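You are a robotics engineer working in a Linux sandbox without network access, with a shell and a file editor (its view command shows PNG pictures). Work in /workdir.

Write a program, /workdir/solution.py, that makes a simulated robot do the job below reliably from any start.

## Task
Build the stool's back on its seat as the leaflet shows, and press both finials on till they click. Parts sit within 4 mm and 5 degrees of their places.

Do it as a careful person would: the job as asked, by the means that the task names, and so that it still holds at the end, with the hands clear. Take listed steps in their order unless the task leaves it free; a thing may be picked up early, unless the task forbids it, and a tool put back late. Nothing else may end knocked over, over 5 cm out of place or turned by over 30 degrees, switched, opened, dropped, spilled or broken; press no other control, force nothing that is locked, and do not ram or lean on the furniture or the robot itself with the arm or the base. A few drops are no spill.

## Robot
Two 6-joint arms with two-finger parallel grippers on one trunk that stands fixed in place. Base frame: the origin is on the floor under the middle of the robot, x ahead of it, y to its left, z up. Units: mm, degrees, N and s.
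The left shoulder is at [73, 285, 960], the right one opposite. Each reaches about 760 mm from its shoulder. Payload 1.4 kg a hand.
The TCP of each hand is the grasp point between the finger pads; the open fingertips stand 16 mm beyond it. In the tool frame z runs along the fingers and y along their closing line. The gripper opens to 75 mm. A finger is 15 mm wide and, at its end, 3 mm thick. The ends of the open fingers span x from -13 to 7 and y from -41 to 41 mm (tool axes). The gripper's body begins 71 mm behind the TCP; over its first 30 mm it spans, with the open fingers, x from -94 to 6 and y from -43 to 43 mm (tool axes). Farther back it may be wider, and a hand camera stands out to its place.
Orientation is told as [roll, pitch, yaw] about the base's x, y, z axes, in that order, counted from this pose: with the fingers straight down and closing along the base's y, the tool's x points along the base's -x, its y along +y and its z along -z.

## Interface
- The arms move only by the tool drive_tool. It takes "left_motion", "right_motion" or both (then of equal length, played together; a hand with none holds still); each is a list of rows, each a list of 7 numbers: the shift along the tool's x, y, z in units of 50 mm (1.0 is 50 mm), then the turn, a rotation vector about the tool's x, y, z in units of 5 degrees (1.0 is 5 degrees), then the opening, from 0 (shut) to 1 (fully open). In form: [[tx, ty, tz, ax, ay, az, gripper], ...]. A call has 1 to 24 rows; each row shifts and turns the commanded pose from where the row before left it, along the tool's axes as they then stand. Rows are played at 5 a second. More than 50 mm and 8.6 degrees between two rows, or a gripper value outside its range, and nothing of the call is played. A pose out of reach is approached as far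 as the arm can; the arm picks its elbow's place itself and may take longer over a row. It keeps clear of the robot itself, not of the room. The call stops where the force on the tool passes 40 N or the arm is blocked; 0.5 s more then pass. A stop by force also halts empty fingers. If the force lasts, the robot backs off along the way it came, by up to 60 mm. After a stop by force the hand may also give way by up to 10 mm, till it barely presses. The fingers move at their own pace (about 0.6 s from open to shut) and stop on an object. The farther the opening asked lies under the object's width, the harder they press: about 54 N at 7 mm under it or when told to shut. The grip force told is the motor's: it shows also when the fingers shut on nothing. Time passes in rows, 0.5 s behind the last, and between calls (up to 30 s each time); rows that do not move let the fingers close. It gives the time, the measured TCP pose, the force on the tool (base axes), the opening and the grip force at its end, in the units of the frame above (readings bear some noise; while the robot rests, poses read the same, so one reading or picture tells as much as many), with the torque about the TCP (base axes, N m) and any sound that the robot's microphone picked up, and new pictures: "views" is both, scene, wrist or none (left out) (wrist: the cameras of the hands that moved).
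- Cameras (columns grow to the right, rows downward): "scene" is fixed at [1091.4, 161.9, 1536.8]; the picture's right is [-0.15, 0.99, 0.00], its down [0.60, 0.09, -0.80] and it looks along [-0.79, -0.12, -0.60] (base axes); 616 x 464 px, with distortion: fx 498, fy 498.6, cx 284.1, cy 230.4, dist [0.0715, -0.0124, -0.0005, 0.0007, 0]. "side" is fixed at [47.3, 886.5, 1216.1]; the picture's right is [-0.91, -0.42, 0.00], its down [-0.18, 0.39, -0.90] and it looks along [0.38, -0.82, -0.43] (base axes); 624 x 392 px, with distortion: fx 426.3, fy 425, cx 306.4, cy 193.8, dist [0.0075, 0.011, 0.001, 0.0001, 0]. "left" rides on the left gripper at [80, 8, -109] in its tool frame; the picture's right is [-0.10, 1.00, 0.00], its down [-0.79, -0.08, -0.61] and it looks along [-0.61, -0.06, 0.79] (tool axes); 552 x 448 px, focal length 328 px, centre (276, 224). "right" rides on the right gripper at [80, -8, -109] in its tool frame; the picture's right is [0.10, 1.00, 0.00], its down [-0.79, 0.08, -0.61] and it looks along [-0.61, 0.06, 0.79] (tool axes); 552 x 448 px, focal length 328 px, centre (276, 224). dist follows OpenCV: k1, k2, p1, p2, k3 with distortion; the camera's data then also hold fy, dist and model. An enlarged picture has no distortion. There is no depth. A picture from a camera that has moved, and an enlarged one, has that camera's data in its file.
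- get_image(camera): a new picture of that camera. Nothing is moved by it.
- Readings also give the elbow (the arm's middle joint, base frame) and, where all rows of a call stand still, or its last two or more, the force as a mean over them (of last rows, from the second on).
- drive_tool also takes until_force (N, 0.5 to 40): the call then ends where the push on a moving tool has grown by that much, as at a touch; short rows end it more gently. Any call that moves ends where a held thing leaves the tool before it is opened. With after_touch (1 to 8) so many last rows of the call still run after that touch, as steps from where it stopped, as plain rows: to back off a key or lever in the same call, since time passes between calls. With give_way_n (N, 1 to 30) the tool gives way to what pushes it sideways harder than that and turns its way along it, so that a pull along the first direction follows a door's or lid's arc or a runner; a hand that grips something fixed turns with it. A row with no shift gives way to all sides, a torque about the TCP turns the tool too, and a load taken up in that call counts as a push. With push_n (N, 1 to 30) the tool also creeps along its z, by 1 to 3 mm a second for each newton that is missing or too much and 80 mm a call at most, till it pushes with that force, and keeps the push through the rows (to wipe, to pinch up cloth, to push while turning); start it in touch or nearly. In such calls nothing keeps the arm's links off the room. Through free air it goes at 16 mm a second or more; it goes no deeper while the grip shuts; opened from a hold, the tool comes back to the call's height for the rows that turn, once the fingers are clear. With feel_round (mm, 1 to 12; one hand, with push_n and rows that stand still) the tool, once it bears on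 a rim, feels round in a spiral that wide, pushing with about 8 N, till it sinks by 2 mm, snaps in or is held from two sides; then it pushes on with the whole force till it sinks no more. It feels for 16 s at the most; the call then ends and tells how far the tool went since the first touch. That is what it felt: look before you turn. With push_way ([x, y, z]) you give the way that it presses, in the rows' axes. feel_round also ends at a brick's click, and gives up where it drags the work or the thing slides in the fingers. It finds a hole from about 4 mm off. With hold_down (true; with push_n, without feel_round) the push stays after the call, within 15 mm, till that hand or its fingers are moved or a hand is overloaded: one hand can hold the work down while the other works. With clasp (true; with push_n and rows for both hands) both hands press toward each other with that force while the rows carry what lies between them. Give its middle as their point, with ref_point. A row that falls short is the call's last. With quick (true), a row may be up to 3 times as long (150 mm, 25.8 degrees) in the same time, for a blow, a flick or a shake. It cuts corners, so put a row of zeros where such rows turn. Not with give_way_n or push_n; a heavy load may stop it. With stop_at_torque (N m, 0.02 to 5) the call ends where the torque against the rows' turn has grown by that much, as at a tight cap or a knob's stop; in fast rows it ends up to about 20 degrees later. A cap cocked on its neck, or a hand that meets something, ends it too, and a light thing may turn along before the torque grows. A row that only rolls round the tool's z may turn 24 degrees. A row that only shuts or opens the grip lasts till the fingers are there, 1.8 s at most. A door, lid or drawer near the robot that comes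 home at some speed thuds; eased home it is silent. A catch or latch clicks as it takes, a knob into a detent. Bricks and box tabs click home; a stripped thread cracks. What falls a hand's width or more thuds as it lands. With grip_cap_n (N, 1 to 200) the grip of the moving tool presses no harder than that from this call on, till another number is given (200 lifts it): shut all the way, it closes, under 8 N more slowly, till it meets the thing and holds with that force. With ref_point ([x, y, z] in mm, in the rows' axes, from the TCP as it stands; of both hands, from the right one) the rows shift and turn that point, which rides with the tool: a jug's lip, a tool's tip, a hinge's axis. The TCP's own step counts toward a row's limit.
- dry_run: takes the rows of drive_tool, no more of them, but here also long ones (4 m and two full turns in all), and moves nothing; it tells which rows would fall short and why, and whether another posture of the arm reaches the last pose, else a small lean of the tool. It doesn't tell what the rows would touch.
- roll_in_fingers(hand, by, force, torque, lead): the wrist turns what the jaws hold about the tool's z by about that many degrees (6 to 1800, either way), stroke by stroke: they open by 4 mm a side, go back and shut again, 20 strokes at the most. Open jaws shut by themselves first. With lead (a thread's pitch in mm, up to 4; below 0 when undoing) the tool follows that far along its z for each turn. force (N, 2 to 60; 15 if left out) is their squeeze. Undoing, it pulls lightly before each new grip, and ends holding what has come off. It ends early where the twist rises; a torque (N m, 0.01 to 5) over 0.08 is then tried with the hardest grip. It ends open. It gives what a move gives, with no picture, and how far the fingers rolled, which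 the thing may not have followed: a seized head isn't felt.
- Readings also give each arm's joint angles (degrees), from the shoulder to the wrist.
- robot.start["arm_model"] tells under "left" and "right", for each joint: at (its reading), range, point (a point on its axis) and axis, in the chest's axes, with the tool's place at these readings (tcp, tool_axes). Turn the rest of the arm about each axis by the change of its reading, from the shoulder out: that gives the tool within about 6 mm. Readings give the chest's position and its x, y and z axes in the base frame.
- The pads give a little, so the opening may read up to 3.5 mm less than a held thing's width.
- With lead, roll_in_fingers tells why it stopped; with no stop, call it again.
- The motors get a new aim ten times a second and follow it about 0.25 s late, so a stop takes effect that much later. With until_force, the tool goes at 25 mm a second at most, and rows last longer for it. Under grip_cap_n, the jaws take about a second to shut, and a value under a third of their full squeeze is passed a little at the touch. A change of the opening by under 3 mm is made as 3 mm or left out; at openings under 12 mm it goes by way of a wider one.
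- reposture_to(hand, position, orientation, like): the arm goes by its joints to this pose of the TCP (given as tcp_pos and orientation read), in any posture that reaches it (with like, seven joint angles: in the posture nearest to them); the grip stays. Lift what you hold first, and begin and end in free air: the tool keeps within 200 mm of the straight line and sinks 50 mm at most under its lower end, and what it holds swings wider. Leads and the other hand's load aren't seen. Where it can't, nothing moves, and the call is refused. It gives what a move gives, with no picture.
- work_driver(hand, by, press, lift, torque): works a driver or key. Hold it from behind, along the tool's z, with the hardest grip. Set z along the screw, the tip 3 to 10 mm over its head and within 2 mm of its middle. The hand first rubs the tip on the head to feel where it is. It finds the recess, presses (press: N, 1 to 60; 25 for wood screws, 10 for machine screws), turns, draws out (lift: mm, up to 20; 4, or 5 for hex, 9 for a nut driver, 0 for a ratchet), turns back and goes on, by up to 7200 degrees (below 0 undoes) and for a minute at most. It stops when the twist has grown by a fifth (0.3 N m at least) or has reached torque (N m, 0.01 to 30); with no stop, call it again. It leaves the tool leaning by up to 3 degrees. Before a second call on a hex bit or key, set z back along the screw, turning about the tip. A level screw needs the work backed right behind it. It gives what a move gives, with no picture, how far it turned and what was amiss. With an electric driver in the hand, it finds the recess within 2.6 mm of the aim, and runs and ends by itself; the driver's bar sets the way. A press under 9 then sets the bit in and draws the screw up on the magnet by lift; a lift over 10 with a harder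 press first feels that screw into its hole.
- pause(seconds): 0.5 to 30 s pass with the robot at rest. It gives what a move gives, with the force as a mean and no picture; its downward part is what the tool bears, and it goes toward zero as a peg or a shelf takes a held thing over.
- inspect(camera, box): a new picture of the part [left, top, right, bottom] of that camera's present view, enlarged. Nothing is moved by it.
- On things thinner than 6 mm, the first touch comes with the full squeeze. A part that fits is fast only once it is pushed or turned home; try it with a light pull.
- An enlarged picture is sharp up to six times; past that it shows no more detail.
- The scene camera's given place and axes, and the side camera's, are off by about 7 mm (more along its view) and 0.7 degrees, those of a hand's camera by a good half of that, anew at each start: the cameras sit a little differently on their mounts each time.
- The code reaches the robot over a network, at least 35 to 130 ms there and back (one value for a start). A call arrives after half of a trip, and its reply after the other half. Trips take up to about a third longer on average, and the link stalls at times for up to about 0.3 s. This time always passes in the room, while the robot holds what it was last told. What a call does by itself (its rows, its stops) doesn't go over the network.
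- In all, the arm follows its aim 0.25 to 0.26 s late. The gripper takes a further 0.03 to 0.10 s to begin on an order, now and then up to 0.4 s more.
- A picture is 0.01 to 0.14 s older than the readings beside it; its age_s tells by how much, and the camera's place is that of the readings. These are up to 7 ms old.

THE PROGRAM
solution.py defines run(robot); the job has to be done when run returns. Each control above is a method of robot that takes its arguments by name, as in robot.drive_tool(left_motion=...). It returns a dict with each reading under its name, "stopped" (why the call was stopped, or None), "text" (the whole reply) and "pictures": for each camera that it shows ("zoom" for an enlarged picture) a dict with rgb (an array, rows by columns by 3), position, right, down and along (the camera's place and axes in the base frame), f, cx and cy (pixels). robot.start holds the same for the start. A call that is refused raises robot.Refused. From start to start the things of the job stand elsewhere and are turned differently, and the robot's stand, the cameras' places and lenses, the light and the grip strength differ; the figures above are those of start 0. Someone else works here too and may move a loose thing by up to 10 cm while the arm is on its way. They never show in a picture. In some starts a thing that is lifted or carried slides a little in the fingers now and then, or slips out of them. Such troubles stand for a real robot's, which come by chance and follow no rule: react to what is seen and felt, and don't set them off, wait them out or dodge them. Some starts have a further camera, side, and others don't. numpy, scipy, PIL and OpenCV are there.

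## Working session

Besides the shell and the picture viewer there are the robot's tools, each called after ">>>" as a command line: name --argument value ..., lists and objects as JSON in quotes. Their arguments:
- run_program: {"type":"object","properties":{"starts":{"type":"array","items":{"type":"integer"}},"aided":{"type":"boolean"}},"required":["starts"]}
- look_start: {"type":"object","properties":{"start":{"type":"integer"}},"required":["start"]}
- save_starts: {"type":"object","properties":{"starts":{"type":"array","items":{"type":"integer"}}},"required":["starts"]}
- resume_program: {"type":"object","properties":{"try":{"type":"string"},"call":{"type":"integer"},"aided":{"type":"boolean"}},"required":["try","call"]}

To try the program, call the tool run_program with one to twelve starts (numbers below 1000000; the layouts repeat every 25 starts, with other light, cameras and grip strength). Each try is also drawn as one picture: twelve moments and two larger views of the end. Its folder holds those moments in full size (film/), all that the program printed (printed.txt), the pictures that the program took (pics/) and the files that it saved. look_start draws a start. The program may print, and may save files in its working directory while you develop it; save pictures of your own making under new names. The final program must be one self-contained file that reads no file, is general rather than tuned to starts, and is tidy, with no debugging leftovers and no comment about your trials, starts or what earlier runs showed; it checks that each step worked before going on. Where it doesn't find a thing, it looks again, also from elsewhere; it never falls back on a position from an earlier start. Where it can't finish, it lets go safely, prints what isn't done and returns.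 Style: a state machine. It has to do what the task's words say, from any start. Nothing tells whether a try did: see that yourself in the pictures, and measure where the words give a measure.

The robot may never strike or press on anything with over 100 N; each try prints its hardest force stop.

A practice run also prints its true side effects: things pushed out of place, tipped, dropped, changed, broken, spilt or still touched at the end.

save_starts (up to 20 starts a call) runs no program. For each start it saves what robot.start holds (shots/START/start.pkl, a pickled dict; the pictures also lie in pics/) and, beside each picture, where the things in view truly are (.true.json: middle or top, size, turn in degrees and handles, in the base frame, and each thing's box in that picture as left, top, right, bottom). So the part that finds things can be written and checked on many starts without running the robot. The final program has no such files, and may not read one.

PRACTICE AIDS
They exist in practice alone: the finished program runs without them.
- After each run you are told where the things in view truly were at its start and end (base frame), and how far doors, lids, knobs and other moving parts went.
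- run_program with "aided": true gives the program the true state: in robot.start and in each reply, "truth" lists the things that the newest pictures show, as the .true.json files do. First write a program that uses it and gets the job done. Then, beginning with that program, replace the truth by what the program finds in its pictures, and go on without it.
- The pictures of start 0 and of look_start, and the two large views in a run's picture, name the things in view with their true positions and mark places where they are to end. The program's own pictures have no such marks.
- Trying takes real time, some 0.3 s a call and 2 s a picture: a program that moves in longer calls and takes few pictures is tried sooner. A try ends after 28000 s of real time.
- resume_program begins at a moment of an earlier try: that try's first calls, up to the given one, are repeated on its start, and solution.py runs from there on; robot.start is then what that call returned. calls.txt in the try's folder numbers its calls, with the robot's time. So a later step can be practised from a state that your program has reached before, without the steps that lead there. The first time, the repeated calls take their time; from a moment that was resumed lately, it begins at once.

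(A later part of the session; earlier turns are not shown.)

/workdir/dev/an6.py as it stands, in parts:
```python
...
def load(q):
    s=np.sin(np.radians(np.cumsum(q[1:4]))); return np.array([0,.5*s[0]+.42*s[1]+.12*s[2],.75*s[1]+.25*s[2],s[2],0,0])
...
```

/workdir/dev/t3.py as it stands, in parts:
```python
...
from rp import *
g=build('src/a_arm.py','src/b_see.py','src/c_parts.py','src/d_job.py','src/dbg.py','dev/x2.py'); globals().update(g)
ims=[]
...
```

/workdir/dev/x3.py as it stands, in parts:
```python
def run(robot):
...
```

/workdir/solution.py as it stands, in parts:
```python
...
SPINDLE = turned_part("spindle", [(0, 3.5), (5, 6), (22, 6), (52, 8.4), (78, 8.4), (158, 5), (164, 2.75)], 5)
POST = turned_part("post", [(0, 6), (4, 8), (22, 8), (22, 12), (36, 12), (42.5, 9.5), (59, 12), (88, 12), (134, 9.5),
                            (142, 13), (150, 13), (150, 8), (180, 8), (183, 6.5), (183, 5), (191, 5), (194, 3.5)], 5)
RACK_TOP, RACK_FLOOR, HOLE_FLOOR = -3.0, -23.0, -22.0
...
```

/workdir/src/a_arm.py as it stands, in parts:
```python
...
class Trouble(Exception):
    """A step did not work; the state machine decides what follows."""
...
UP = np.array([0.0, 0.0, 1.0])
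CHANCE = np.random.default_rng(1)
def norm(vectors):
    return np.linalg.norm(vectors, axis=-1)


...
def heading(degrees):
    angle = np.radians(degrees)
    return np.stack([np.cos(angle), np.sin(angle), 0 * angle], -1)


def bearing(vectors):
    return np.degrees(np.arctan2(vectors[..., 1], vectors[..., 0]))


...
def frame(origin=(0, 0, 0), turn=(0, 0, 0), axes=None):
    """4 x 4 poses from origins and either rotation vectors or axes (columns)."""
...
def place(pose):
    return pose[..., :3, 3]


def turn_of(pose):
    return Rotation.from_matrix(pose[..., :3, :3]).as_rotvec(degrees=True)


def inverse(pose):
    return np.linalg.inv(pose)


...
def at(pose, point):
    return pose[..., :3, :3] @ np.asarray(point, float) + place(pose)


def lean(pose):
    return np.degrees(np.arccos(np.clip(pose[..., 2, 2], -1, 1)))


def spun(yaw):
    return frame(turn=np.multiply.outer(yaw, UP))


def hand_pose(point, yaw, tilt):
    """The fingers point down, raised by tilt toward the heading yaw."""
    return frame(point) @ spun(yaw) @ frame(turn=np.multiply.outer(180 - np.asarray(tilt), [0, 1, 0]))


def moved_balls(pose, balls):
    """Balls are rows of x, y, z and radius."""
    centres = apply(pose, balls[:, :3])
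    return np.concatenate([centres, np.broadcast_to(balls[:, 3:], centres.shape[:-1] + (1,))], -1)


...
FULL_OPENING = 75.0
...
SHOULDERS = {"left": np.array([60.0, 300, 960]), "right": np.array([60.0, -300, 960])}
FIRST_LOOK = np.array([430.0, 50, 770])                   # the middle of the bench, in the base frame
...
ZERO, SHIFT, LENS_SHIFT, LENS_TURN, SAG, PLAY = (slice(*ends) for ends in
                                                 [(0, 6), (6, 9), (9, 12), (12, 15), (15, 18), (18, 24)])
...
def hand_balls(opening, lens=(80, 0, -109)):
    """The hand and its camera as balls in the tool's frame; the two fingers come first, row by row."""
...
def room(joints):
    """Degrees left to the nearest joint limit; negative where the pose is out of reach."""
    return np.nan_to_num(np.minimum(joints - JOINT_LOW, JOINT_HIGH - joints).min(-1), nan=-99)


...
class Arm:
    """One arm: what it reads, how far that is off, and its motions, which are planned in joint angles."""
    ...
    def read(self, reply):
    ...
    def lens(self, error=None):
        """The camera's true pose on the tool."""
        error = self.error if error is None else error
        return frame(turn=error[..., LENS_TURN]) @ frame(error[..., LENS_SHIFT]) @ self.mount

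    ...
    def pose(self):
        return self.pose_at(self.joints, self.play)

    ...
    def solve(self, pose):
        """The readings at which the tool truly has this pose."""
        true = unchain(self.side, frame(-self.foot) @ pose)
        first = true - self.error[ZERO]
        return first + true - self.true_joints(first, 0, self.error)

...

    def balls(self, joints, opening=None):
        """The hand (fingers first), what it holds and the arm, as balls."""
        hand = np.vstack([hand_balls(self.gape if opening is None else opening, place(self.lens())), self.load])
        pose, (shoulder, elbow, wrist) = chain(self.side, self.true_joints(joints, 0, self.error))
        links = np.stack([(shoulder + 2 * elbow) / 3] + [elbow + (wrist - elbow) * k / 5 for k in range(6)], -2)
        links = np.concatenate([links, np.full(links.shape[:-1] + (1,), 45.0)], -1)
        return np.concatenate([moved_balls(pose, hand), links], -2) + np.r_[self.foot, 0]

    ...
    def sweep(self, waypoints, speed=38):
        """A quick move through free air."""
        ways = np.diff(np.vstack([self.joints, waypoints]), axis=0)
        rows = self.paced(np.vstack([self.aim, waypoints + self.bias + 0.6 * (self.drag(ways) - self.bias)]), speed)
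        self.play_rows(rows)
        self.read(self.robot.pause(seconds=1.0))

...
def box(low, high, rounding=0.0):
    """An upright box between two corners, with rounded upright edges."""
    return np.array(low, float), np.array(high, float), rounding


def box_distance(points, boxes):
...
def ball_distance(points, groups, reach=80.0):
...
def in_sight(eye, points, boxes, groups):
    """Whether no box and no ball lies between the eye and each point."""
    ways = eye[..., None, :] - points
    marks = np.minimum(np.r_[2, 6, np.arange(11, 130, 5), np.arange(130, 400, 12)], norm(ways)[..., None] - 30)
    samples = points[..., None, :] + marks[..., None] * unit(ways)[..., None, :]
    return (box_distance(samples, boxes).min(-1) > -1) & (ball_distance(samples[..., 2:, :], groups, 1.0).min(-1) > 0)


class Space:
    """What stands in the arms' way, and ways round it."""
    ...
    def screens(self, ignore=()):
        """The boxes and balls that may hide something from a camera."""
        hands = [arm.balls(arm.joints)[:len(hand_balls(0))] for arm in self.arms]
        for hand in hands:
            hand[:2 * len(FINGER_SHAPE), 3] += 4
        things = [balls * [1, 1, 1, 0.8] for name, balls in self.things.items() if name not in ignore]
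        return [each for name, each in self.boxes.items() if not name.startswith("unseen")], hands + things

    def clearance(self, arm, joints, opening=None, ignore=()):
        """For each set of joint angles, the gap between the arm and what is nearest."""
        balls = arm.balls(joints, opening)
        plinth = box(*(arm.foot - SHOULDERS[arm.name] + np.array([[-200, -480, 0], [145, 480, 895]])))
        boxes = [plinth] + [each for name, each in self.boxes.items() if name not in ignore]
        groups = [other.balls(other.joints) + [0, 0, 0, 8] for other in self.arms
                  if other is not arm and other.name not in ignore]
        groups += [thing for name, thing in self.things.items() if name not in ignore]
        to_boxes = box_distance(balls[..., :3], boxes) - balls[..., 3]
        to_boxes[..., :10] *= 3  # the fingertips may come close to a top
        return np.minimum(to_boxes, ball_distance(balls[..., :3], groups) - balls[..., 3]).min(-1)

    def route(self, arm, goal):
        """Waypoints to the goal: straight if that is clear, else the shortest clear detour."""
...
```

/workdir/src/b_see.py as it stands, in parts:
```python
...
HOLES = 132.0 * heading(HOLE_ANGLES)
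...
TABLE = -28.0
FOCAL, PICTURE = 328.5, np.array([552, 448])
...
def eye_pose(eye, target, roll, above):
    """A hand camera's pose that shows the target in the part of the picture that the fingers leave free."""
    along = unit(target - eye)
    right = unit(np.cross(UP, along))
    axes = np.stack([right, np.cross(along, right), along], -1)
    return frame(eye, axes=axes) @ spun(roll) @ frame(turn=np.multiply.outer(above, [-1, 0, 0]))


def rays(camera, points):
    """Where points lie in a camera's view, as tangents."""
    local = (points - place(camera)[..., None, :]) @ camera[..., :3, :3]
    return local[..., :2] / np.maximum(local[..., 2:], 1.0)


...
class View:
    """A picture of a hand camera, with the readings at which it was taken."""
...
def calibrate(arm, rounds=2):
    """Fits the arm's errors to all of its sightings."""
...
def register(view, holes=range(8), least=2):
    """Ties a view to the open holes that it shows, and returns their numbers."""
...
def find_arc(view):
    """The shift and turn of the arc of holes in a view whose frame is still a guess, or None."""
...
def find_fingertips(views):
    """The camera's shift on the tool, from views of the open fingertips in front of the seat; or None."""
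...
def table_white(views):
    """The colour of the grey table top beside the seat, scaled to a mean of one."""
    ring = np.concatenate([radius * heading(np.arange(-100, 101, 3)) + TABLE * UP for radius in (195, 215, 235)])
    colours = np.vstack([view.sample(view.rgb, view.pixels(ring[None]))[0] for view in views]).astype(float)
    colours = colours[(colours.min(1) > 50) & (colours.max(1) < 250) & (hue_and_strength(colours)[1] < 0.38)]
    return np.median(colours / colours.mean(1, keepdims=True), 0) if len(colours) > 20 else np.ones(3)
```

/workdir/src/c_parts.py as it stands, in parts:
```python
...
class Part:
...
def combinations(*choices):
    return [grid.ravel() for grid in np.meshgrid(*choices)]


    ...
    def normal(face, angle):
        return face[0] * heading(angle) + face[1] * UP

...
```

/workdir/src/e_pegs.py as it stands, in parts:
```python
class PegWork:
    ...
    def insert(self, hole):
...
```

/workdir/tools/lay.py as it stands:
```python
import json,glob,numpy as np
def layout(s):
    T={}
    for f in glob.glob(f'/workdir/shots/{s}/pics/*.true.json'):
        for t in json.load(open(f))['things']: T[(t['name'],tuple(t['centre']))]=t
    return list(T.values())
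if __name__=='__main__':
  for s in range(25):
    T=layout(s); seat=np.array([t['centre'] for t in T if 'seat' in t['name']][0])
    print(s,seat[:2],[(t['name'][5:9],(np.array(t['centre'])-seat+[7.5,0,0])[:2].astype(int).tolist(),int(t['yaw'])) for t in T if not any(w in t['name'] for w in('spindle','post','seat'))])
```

```bash
cd /workdir; rm src/d_job.py src/e_pegs.py; python - <<'E'
s=open('src/a_arm.py').read()
s=s.replace("hands = [arm.balls(arm.joints)[:len(hand_balls(0))] for arm in self.arms]","hands = [arm.balls(arm.joints)[:len(hand_balls(0))] for arm in self.arms if arm.name not in ignore]")
open('src/a_arm.py','w').write(s)
E
cat > src/d_bench.py <<'E'


# ------------------------------------------------------------------------------------------- bench

ARC_MIDDLE = np.array([95.0, 0, 0])
WORK_AREA = np.array([[-230.0, -640], [380, 620]])
PARKED = np.array([-12.0, -12, 100, 62, 90, 0])
FIXTURES = {
    "table": box([-600, -1200, TABLE - 100], [900, 1200, TABLE]),
    "seat": box([-146, -161, TABLE], [30, 161, 0], 25),
    "seat's round": box([-161, -161, TABLE], [161, 161, 0], 161),
    "leaflet": box([212, 110, TABLE], [500, 560, 240]),
}


class Bench:
    """The two arms, their cameras and what is known to stand round them."""

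    def __init__(self, robot):
        self.robot = robot
        self.arms = self.left, self.right = Arm(robot, "left"), Arm(robot, "right")
        self.space = Space(self.arms)
        self.space.boxes["unseen"] = box([-600, -1200, TABLE - 100], [900, 1200, 165])

    def other(self, arm):
        return self.right if arm is self.left else self.left

    def nearest_first(self, point):
        return sorted(self.arms, key=lambda arm: norm(arm.foot - point))

    def picture(self, arm, around=None, ignore=()):
        """A new view; with around, enlarged to show those points."""
        if around is None:
            picture = self.robot.get_image(camera=arm.name)["pictures"][arm.name]
        else:
            pixels = rays(arm.pose @ arm.lens(), around) * FOCAL + PICTURE / 2
            size = PICTURE * np.clip(((np.ptp(pixels, axis=0) + 50) / PICTURE).max(), 0.25, 1)
            low = np.clip((pixels.min(0) + pixels.max(0) - size) / 2, 0, PICTURE - size)
            picture = self.robot.inspect(camera=arm.name, box=[int(edge) for edge in (*low, *low + size)])["pictures"]["zoom"]
        return View(arm, picture, self.space.screens(ignore))

    def park(self, arm):
        if abs(arm.joints - PARKED).max() > 5:
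            arm.sweep(self.space.route(arm, PARKED))

    def travel(self, arm, pose):
        """Takes the hand to a pose; the other arm makes way first where it has to."""
        goal, other = arm.solve(pose), self.other(arm)
        if room(goal) < 1:
            raise Trouble(f"the {arm.name} arm cannot reach the place")
        balls = arm.balls(np.linspace(arm.joints, goal, 12)[4:])
        if (ball_distance(balls[..., :3], [other.balls(other.joints)], 100.0) - balls[..., 3]).min() < 45:
            self.park(other)
        try:
            waypoints = self.space.route(arm, goal)
        except Trouble:
            self.park(other)
            waypoints = self.space.route(arm, goal)
        arm.sweep(waypoints)

    def go_look(self, arm, target, azimuth, elevation, distance, roll=0.0, above=16.0, see=None, ignore=()):
        """Brings the camera near the wanted place, where it is free and sees the points see; False if it cannot."""
        changes = CHANCE.normal(size=(400, 5)) * np.linspace(0, 1.8, 400)[:, None]
        wanted = np.array([azimuth, elevation, distance, roll, above])
        azimuth, elevation, distance, roll, above = (wanted + changes * [14, 7, 0.12 * distance, 12, 2.0]).T
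        elevation = np.radians(np.minimum(elevation, 86))[:, None]
        eyes = target + distance[:, None] * (np.cos(elevation) * heading(azimuth) + np.sin(elevation) * UP)
        joints = arm.solve(eye_pose(eyes, target, roll, above) @ inverse(arm.lens()))
        good = np.flatnonzero(room(joints) > 7)
        good = good[self.space.clearance(arm, joints[good]) > 25][:150]
        costs = (changes[good] ** 2).sum(1)
        if see is not None and len(good):
            costs -= 60 * in_sight(eyes[good], see, *self.space.screens([arm.name, *ignore])).mean(1)
        for goal in joints[good[np.argsort(costs)][:3]]:
            try:
                waypoints = self.space.route(arm, goal)
            except Trouble:
                continue
            arm.sweep(waypoints)
            return True
        return False

    def look_down(self, target, turn=0.0, elevation=60, distance=330, **options):
        """A view of a point by the nearer arm that can take one, from that arm's side turned by turn; or None."""
        for arm in self.nearest_first(target):
            other = self.other(arm)
            if norm((place(other.pose) - target)[:2]) < 260:
                self.park(other)
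            arm.opening = FULL_OPENING
            if self.go_look(arm, target, bearing(arm.foot - target) + arm.side * turn, elevation, distance, **options):
                return self.picture(arm, ignore=options.get("ignore", ()))
        return None

    def find_seat(self):
        """Finds the arc of holes and makes it the frame of all places."""
        arm = self.left
        for target in [(70, 0, 0), (70, 140, 0), (70, -140, 0), (200, 0, 0), (-30, 0, 0)]:
            if not self.go_look(arm, np.array(target, float), 170, 53, 420):
                continue
            view = self.picture(arm)
            arc = find_arc(view)
            if arc is None:
                continue
            for each in self.arms:
                each.expected[SHIFT] = at(inverse(arc), SHOULDERS[each.name] - FIRST_LOOK)
                each.expected[0] = -each.side * turn_of(arc)[2]
                each.spread[0], each.spread[SHIFT] = 5, 35
                each.error, each.doubt = each.expected.copy(), np.diag(each.spread ** 2)
            if register(view, least=6):
                self.space.boxes = dict(FIXTURES)
                self.space.boxes["unseen left"] = box([-200, 230, TABLE], [900, 1200, 120])
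                self.space.boxes["unseen right"] = box([-200, -1200, TABLE], [900, -215, 175])
                return view
            for each in self.arms:
                each.error[SHIFT], each.error[0] = SHOULDERS[each.name] - FIRST_LOOK, 0
        raise Trouble("the seat's holes were not found")

    def learn_arm(self, arm, views):
        """Looks at the holes from several sides, to learn the arm's errors and the camera's place and tint."""
        home = bearing(arm.foot - ARC_MIDDLE)
        for azimuth, elevation, distance, roll in [
                (0, 55, 380, 0), (-28, 45, 330, 25), (25, 40, 330, -25), (0, 55, 290, 35), (-8, 22, 260, 0),
                (-35, 30, 270, -20), (15, 50, 300, 0), (-15, 35, 300, 10), (0, 45, 350, -15)]:
            if len(views) < 5 and self.go_look(arm, ARC_MIDDLE, home + arm.side * azimuth, elevation, distance, roll):
                view = self.picture(arm)
                views += [view] if register(view, least=5) else []
        if len(views) < 4:
            raise Trouble(f"the {arm.name} arm's errors could not be learnt")
        arm.white, close_views = table_white(views), []
        for azimuth in (0, 20, -20, 35):
            if self.go_look(arm, np.zeros(3), home + azimuth, 48, 250, above=6):
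                close_views.append(self.picture(arm))
                shift = find_fingertips(close_views)
                if shift is not None:
                    arm.expected[LENS_SHIFT], arm.spread[LENS_SHIFT] = shift, [0.7, 0.4, 0.9]
                    calibrate(arm, 3)
                    register(close_views[-1])
                    return views + close_views
        raise Trouble(f"the {arm.name} fingertips were not found")
E
cat > src/e_plan.py <<'E'


# ---------------------------------------------------------------------------------------- planning

BACK_OFF = 50.0   # how far from a grasp the hand takes its last look
SPARE = 26.0      # how much wider than a part the fingers open
LIFT = 45.0


class Goal:
    """A place in the finished back. Its part first meets its mate at entry above it; marks must be in line by then."""

    def __init__(self, name, part, origin, entry, marks, tolerance):
        self.name, self.part, self.pose = name, part, frame(origin)
        self.entry, self.marks, self.tolerance = entry, np.array(marks, float), tolerance


SHOULDER_HEIGHT = 128.0
PEG_GOALS = {hole: Goal(f"spindle {hole}", SPINDLE, HOLES[hole] - 20 * UP, 20, [0 * UP], 1.2) for hole in range(6, 0, -1)}
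PEG_GOALS.update({hole: Goal(f"{side} post", POST, HOLES[hole] - 22 * UP, 22, [0 * UP], 1.2)
                  for side, hole in (("left", 7), ("right", 0))})
RAIL_GOAL = Goal("rail", RAIL, SHOULDER_HEIGHT * UP, 44, HOLES[[0, 7]], 2.2)
FINIAL_GOALS = [Goal(f"{side} finial", FINIAL, HOLES[hole] + 161 * UP, 11, [0 * UP], 1.2)
                for side, hole in (("left", 7), ("right", 0))]
GOALS = [*PEG_GOALS.values(), RAIL_GOAL, *FINIAL_GOALS]


class Piece:
    """One of the parts on the bench, where it was last seen."""

    def __init__(self, name, part, pose):
        self.name, self.part, self.pose = name, part, pose
        self.fresh = False    # whether it has been seen closely since the last move


class Move:
    """One carry: an arm takes a piece with the hand at a pose and brings it to a stop or, with none, to the goal."""

    def __init__(self, cost, piece, goal, arm, hand, stop):
        self.cost, self.piece, self.goal, self.arm, self.hand, self.stop = cost, piece, goal, arm, hand, stop


class Planner:
    """Chooses arms and grasps, and stops at which a part is put down and taken anew."""

    STOP_COST = 14.0

    def __init__(self, space):
        self.space = space

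    def rate(self, arm, piece, poses, grasps, rise=LIFT):
        """For each pose of the piece and each grasp, the cost (infinite where it cannot be done) and the hand's pose."""
        twins = [piece.part.twins(pose) for pose in poses]
        hands = np.concatenate(twins)[:, None] @ grasps
        able = (abs(hands[..., 2, 1]) < 0.35) & (hands[..., 2, 2] < 0.1)
        joints = arm.solve(np.array([hands[able], frame(rise * UP) @ hands[able], hands[able] @ frame([0, 0, -BACK_OFF])]))
        rooms, gaps = room(joints).min(0), np.zeros(able.sum())
        gaps[rooms > 4] = self.space.clearance(arm, joints[:, rooms > 4], piece.part.width + SPARE,
                                               ignore=[piece.name, "left", "right"], laden=False).min(0)
        strain = ((joints[0, :, 4] - 90) / 40) ** 2 + ((20 - rooms).clip(0) / 6) ** 2 + ((14 - gaps).clip(0) / 4) ** 2
        costs = np.full(able.shape, np.inf)
        costs[able] = np.where(gaps > 2, strain + (hands[able][:, 2, 1] / 0.2) ** 2, np.inf)
        ends = np.cumsum([len(each) for each in twins])
        best = np.array([first + costs[first:last].argmin(0) for first, last in zip(np.r_[0, ends], ends)])
        return costs[best, np.arange(len(grasps))], hands[best, np.arange(len(grasps))]

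    def stops(self, piece):
        """Free places to put the piece down, and their costs: the rail beside the seat, the others on it."""
        part = piece.part
        if part is RAIL:
            x, y, yaws = combinations([-20, 15, 50], np.sign(at(piece.pose, part.middle)[1]) * np.array([335, 375]), range(0, 360, 15))
        elif part is FINIAL:
            x, y, yaws = combinations([-112, -70], [-105, -35, 35, 105], range(0, 360, 20))
        else:
            x, y, yaws = combinations([-40], [-55, 0, 55], range(0, 360, 20))
        poses = frame(np.c_[x, y, 0 * x + TABLE * (part is RAIL)]) @ spun(yaws) @ part.lying
        if part is FINIAL:
            poses = np.vstack([poses, frame(np.c_[x, y, 0 * x][yaws == 0])])
        balls = moved_balls(poses, part.balls)
        others = [thing for name, thing in self.space.things.items() if name != piece.name]
        boxes = [each for each in self.space.boxes.values() if each[1][2] > place(poses)[:, 2].min() + 2]
        gaps = (np.minimum(ball_distance(balls[..., :3], others), box_distance(balls[..., :3], boxes)) - balls[..., 3]).min(1)
        costs = ((45 - gaps).clip(0) / 15) ** 2 + (part is FINIAL) * (place(poses)[:, 0] + 120) / 25
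        return poses[gaps > 18], costs[gaps > 18]

    def best_move(self, piece, goal, with_stops):
        """The first move of the cheapest way to the goal; its cost is infinite where there is none."""
        part, arms = piece.part, self.space.arms
        stops, stop_costs = self.stops(piece) if with_stops else (np.zeros((0, 4, 4)), np.zeros(0))
        wanted = np.isfinite(part.last_grasp_costs) | with_stops
        grasps, tables = part.grasps[wanted], []
        for arm in arms:
            costs, hands = self.rate(arm, piece, [piece.pose, *stops], grasps)
            last = self.rate(arm, piece, [goal.pose], grasps, goal.entry + 25)[0] + part.last_grasp_costs[wanted]
            costs[0] += norm(at(piece.pose, part.middle) - arm.foot) / 200
            tables.append((costs + part.grasp_costs[wanted], np.vstack([costs[1:], last]), hands[0]))
        to_go = np.r_[np.full(len(stops), np.inf), 0]
        for _ in range(3):
            onward = [(taking[1:] + (putting + to_go[:, None]).min(0)).min(1) for taking, putting, _ in tables]
            to_go[:-1] = np.min(onward, 0) + stop_costs + self.STOP_COST
        totals = np.array([taking[0] + putting + to_go[:, None] for taking, putting, _ in tables])
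        which, stop, grasp = np.unravel_index(totals.argmin(), totals.shape)
        return Move(totals.min(), piece, goal, arms[which], tables[which][2][grasp], stops[stop] if stop < len(stops) else None)

    def plan(self, pieces, goals):
        """The best next move for any of these pieces and goals, or None."""
        for with_stops, limit in ((False, 22), (True, np.inf)):
            move = min((self.best_move(piece, goal, with_stops) for piece in pieces for goal in goals), key=lambda move: move.cost)
            if move.cost < limit:
                return move
        return None

    def reachable_at_the_end(self, piece):
        """Whether a hand could take the piece well with the rack empty and the back built."""
        things = self.space.things
        self.space.things = {goal.name: moved_balls(goal.pose, goal.part.balls) for goal in GOALS}
        costs = [self.rate(arm, piece, piece.part.twins(piece.pose)[:1], piece.part.grasps)[0] for arm in self.space.arms]
        self.space.things = things
        return np.min(costs) < 10
E
python - <<'E'
s=open('/workdir/src/a_arm.py').read()
s=s.replace("def balls(self, joints, opening=None):","def balls(self, joints, opening=None, laden=True):")
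s=s.replace("""        hand = np.vstack([hand_balls(self.gape if opening is None else opening, place(self.lens())), self.load])
""","""        hand = hand_balls(self.gape if opening is None else opening, place(self.lens()))
        hand = np.vstack([hand, self.load]) if laden else hand
""")
s=s.replace("def clearance(self, arm, joints, opening=None, ignore=()):","def clearance(self, arm, joints, opening=None, ignore=(), laden=True):")
s=s.replace("balls = arm.balls(joints, opening)\n","balls = arm.balls(joints, opening, laden)\n")
open('/workdir/src/a_arm.py','w').write(s)
E
cat > dev/t8.py <<'E'
import sys,pickle,time,glob; sys.path.insert(0,'/workdir/tools')
from lay import layout
exec(''.join(open(f).read() for f in sorted(glob.glob('/workdir/src/[a-e]_*.py'))))
np.set_printoptions(precision=0,suppress=True,linewidth=200)
class Rb: pass
def world(s):
    r=Rb(); r.start=pickle.load(open(f'/workdir/shots/{s}/start.pkl','rb')); b=Bench(r); T=layout(s)
    O=np.array([t['centre'] for t in T if 'seat' in t['name']][0])+[-7.5,0,14]
    for a in b.arms: a.error[SHIFT]=SHOULDERS[a.name]-O; a.joints=PARKED.copy()
    b.space.boxes=dict(FIXTURES); b.space.boxes['rack']=box([-45,-420,TABLE],[155,-220,RACK_TOP])
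    for k,(lo,hi) in enumerate([((-90,161),(-15,185)),((-90,-185),(-15,-161)),((161,-37),(185,37))]): b.space.boxes[f'stop{k}']=box([*lo,TABLE],[*hi,-12])
    P=[Piece(f's{k}',SPINDLE,frame([*p,-23])) for k,p in enumerate([(-15.5,-250),(-15.5,-320),(54.5,-250),(54.5,-320),(54.5,-390),(124.5,-320)])]
    P+=[Piece(f'p{k}',POST,frame([*p,-23])) for k,p in enumerate([(124.5,-250),(124.5,-390)])]
    for k,t in enumerate(T):
        c=np.array(t['centre'])-O
        if 'rail' in t['name']: P.append(Piece('rail',RAIL,frame([*c[:2],TABLE])@spun(t['yaw']+90)@RAIL.lying))
        if 'finial' in t['name']: P.append(Piece(f'f{k}',FINIAL,frame([*c[:2],TABLE])@spun(t['yaw']+90)@FINIAL.lying))
    for p in P: b.space.things[p.name]=moved_balls(p.pose,p.part.balls)
    return b,P
def desc(m,pl):
    tgt=m.goal.pose if m.stop is None else m.stop
    g=inverse(m.piece.pose)@m.hand; c,h=pl.rate(m.arm,m.piece,[tgt],g[None])
    f=lambda H:'%d@%d'%(180-lean(H)*1 if H[2,0]<=0.01 else lean(H)-180,bearing(-H[:3,0]*1+H[:3,2]*0.0) if False else bearing(H[:3,1])-90)
    return '%s%s %.0f %s>%s'%(m.arm.name[0].upper(),'' if m.stop is None else '(%d,%d%s)'%(*at(m.stop,m.piece.part.middle)[:2],'u' if lean(m.stop)<9 and m.piece.part.turned else ''),m.cost,f(m.hand),f(h[0,0]))+(' th%d'%bearing(place(g)) if m.piece.part is RAIL else '')
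def sim(s):
    b,P=world(s); pl=Planner(b.space); out=[]; t=time.time()
    def do(m):
        out.append(desc(m,pl)); p=m.piece; p.pose=m.goal.pose if m.stop is None else m.stop; b.space.things[p.name]=moved_balls(p.pose,p.part.balls)
        if m.stop is None: P.remove(p)
    for p in [p for p in P if p.part is FINIAL]:
        if not pl.reachable_at_the_end(p):
            m=pl.plan([p],FINIAL_GOALS[:1]); out.append('EARLY')
            if m: do(m)
            else: out.append('NONE')
    for goal in GOALS:
        out.append({'spindle 6':'\n   ','rail':'\n   RAIL','left finial':'\n   FIN'}.get(goal.name,'|'))
        for k in range(5):
            m=pl.plan([p for p in P if p.part is goal.part],[goal]) if any(p.part is goal.part for p in P) else None
            if m is None: out.append('NONE!!!!'); break
            do(m)
            if m.stop is None: break
    print(s,'%.0fs'%(time.time()-t),*out,flush=True)
if __name__=='__main__':
    for s in map(int,sys.argv[1:]): sim(s)
E
export OMP_NUM_THREADS=1 OPENBLAS_NUM_THREADS=1; (python dev/t8.py 0 1 2 3 4 5 > tmp/o1.txt 2>&1 & python dev/t8.py 7 8 11 20 22 23 > tmp/o2.txt 2>&1; wait); cat tmp/o1.txt tmp/o2.txt
```

```text
Still running in the background as job /tmp/bash_jobs.1000/7d0589164433 (pid 2942).
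```

```bash
cd /workdir; cat tmp/o1.txt tmp/o2.txt
```

```text
0 162s EARLY NONE 
    R 3 54@22>54@52 | R 4 54@52>54@-270 | R 3 54@30>54@75 | R 2 54@7>54@52 | R 3 54@59>54@37 | R 2 54@-7>54@30 | R 4 54@-7>54@7 | R 2 54@15>54@37 
   RAIL L 7 -19@-26>-19@90 th0 
   FIN R(-112,-105u) 25 -13@15>65@-262 L 3 15@-59>15@-22 | NONE!!!!
1 139s EARLY NONE 
    R 2 54@22>54@37 | R 4 58@0>58@52 | R 3 54@-15>54@75 | R 3 54@0>54@52 | R 3 54@-15>54@37 | R 3 54@0>54@22 | R 4 54@7>54@7 | R 3 54@-7>54@22 
   RAIL L 5 40@33>40@-59 th29 
   FIN L(-112,105u) 22 34@-123>-45@67 L 3 20@-37>20@-22 | NONE!!!!
2 120s EARLY NONE 
    R 2 54@0>54@52 | R 4 54@0>54@82 | R 3 54@0>54@75 | R 3 54@45>54@52 | R 2 54@15>54@37 | R 3 54@7>54@37 | L 3 54@-45>54@-7 | R 2 54@0>54@37 
   RAIL L 4 30@24>30@-65 th24 
   FIN R(-112,-35u) 19 -18@-122>60@59 L 2 15@-45>15@-7 | NONE!!!!
3 38s 
    R 2 54@22>54@37 | R 4 58@0>58@52 | R 3 54@-15>54@75 | R 3 54@0>54@52 | R 3 54@-15>54@37 | R 3 54@0>54@22 | R 4 54@7>54@7 | R 3 54@-7>54@22 
   RAIL L 6 35@-15>35@-55 th35 
   FIN R 12 -33@-116>45@45 | R(-112,-105) 26 5@-16>5@-59 R 10 -39@-59>40@22
4 103s EARLY NONE 
    R 2 58@22>58@45 | R 4 58@0>58@52 | R 3 54@7>54@67 | R 3 54@7>54@52 | R 3 54@15>54@37 | R 3 54@7>54@30 | L 4 54@-37>54@-7 | R 3 54@0>54@30 
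   RAIL L 6 35@-18>34@-59 th29 
   FIN R(-112,-105u) 21 33@-7>-45@-67 L 3 20@-45>20@-7 | NONE!!!!
7 89s EARLY L(-112,105u) 22 39@-34>-40@45 
    R 2 54@0>54@52 | R 4 54@0>54@82 | R 3 54@0>54@75 | R 3 54@45>54@52 | R 2 54@15>54@37 | R 3 54@7>54@37 | L 3 54@-45>54@-7 | R 2 54@0>54@37 
   RAIL L 16 -19@1>-19@-260 th10 
   FIN L 2 15@-22>15@-7 | R(-112,105) 25 21@-53>21@79 L 9 -44@80>35@-30
8 161s EARLY NONE 
    R 2 54@0>54@30 | R 4 58@-7>58@52 | R 4 58@0>58@30 | R 3 54@-7>54@52 | R 3 54@-15>54@37 | R 3 54@-7>54@15 | R 4 54@0>54@7 | R 3 54@-15>54@15 
   RAIL L(-20,335) 20 0@-50>0@59 th0 R 8 45@24>45@55 th-34 
   FIN R(-112,-105u) 22 34@-33>-45@-67 L 6 30@-52>30@-22 | NONE!!!!
11 104s EARLY NONE 
    R 2 58@22>58@45 | R 4 58@0>58@52 | R 3 54@7>54@67 | R 3 54@7>54@52 | R 3 54@15>54@37 | R 3 54@7>54@30 | L 4 54@-37>54@-7 | R 3 54@0>54@30 
   RAIL L 6 34@-268>35@-59 th29 
   FIN R(-112,-105u) 20 43@54>-34@-225 L 3 20@-45>20@-7 | NONE!!!!
20 106s EARLY NONE 
    R 2 58@22>58@45 | R 4 58@0>58@52 | R 3 54@7>54@67 | R 3 54@7>54@52 | R 3 54@15>54@37 | R 3 54@7>54@30 | L 4 54@-37>54@-7 | R 3 54@0>54@30 
   RAIL L 6 35@-261>35@-59 th29 
   FIN R(-112,-35u) 22 -18@-45>60@52 L 3 20@-37>20@-7 | NONE!!!!
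22 69s 
    R 2 54@0>54@45 | R 4 54@30>54@90 | R 3 54@15>54@75 | R 3 54@0>54@52 | R 3 54@45>54@37 | R 3 54@30>54@22 | R 3 54@0>54@7 | R 3 54@-15>54@0 
   RAIL L(-20,335) 18 0@-38>0@59 th0 R 5 35@49>35@80 th-9 
   FIN R 15 -33@-96>45@37 | L(-112,-105) 29 30@-125>30@-80 R 9 -44@-80>35@22
```

```bash
cd /workdir; pkill -f t8.py; cat > dev/t9.py <<'E'
exec(open('/workdir/dev/t8.py').read().split("if __name__")[0])
for s,pos in ((0,(-119,-359)),(1,(-147,-199)),(2,(-28,-204)),(4,(-6,-201)),(4,(-114,-276)),(8,(-64,-264)),(11,(256,-206)),(11,(-106,-197)),(20,(285,-356)),(5,(-140,-248)),(17,(-131,-316))):
    b,P=world(s); b.space.things={goal.name: moved_balls(goal.pose, goal.part.balls) for goal in GOALS}
    p=min(P,key=lambda p:norm(at(p.pose,p.part.middle)[:2]-pos)); A=b.right
    yaws,tilts=combinations(np.arange(-180,180,10),np.arange(-50,56,5))
    H=hand_pose(at(p.pose,p.part.middle),yaws,tilts)@frame([0,0,-5])
    J=A.solve(np.array([H,frame(45*UP)@H,H@frame([0,0,-50])])); ok=room(J).min(0)>4; g=np.full(len(H),-99.); g[ok]=b.space.clearance(A,J[:,ok],56,['left']).min(0)
    print(s,pos,'axis',bearing(p.pose[:3,2]).round(),'dist',norm((at(p.pose,p.part.middle)-A.foot)[:2]).round(),'ik',ok.sum(),'max gap',g.max().round(),{int(y):(int(tilts[(yaws==y)&(g>2)].min()),int(tilts[(yaws==y)&(g>2)].max())) for y in np.unique(yaws[g>2])[::2]})
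import cProfile
b,P=world(3); pl=Planner(b.space)
cProfile.run('pl.best_move(P[-1],FINIAL_GOALS[0],True)','/tmp/prof')
import pstats; pstats.Stats('/tmp/prof').sort_stats('cumtime').print_stats(12)
E
OMP_NUM_THREADS=1 python dev/t9.py | cut -c1-330
```

```text
0 (-119, -359) axis 172.0 dist 171.0 ik 426 max gap 15.0 {-120: (0, 5), -100: (-40, 20), -80: (-40, 35), -60: (-30, 10), -40: (-25, -5), -20: (-25, -10), 0: (-25, -10), 20: (-25, -5), 40: (-25, 5), 60: (-25, 25), 80: (-40, 30), 100: (-40, 15), 120: (0, 0)}
1 (-147, -199) axis 57.0 dist 263.0 ik 458 max gap 16.0 {-110: (-40, -20), -90: (-40, 10), -70: (-40, 30), -50: (-30, 50), -30: (-25, 30), -10: (-30, 20), 10: (-5, 20), 30: (-10, 35), 50: (-20, 45), 70: (-25, 50), 90: (-20, 50), 110: (-5, 35), 130: (-10, 15), 150: (-15, -10)}
2 (-28, -204) axis -118.0 dist 368.0 ik 420 max gap 14.0 {-80: (-10, 10), -60: (10, 40), 90: (-15, 30), 110: (-10, 40), 130: (-5, 20)}
4 (-6, -201) axis -144.0 dist 433.0 ik 376 max gap 7.0 {-90: (-5, 0), 90: (20, 40), 110: (-10, 15)}
4 (-114, -276) axis 173.0 dist 303.0 ik 448 max gap 16.0 {-110: (-40, -35), -90: (-40, 10), -70: (-25, 30), -50: (-25, 50), -30: (-25, 50), -10: (-25, 40), 10: (-25, 40), 30: (-25, 45), 50: (-20, 50), 70: (-25, 50), 90: (-30, 50), 110: (-25, 40), 130: (-40, 20), 150: (-25, -10)}
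8 (-64, -264) axis -110.0 dist 376.0 ik 416 max gap 16.0 {-10: (20, 50), 10: (20, 50)}
11 (256, -206) axis 43.0 dist 675.0 ik 14 max gap 10.0 {-10: (50, 50)}
11 (-106, -197) axis -126.0 dist 349.0 ik 432 max gap 16.0 {-90: (-40, -15), -10: (-10, -10), 10: (-5, 50), 30: (15, 50), 50: (-5, 50), 70: (-5, 50), 90: (-10, 50)}
20 (285, -356) axis -149.0 dist 677.0 ik 13 max gap 1.0 {}
5 (-140, -248) axis -15.0 dist 181.0 ik 442 max gap 16.0 {-90: (-40, 0), -70: (-40, 10), -50: (-25, -10), -30: (-25, -20), -10: (-25, -20), 10: (-25, -20), 30: (-20, -15), 50: (-25, -5), 70: (-25, 20), 90: (-25, 50), 110: (20, 35)}
17 (-131, -316) axis 96.0 dist 248.0 ik 460 max gap 16.0 {-100: (-40, -20), -80: (-40, 10), -60: (-25, 30), -40: (-25, 15), -20: (-25, 10), 0: (-25, 5), 20: (-25, 10), 40: (-25, 20), 60: (-25, 40), 80: (-40, 50), 100: (-40, 50), 120: (-25, 35), 140: (-10, 15)}
Sat Dec 26 09:59:28 2026    /tmp/prof

         15126 function calls in 31.763 seconds

   Ordered by: cumulative time
   List reduced from 169 to 12 due to restriction <12>

   ncalls  tottime  percall  cumtime  percall filename:lineno(function)
        1    0.000    0.000   31.763   31.763 {built-in method builtins.exec}
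        1    0.000    0.000   31.762   31.762 <string>:1(<module>)
        1    0.001    0.001   31.762   31.762 <string>:1158(best_move)
        4    0.404    0.101   31.759    7.940 <string>:1123(rate)
        4    0.079    0.020   30.024    7.506 <string>:399(clearance)
        5   18.872    3.774   26.069    5.214 <string>:345(box_distance)
      345    6.274    0.018    6.274    0.018 {method 'reduce' of 'numpy.ufunc' objects}
       87    0.001    0.000    3.610    0.041 {method 'max' of 'numpy.ndarray' objects}
        5    1.893    0.379    3.222    0.644 <string>:355(ball_distance)
       39    0.008    0.000    3.101    0.080 <string>:25(norm)
```

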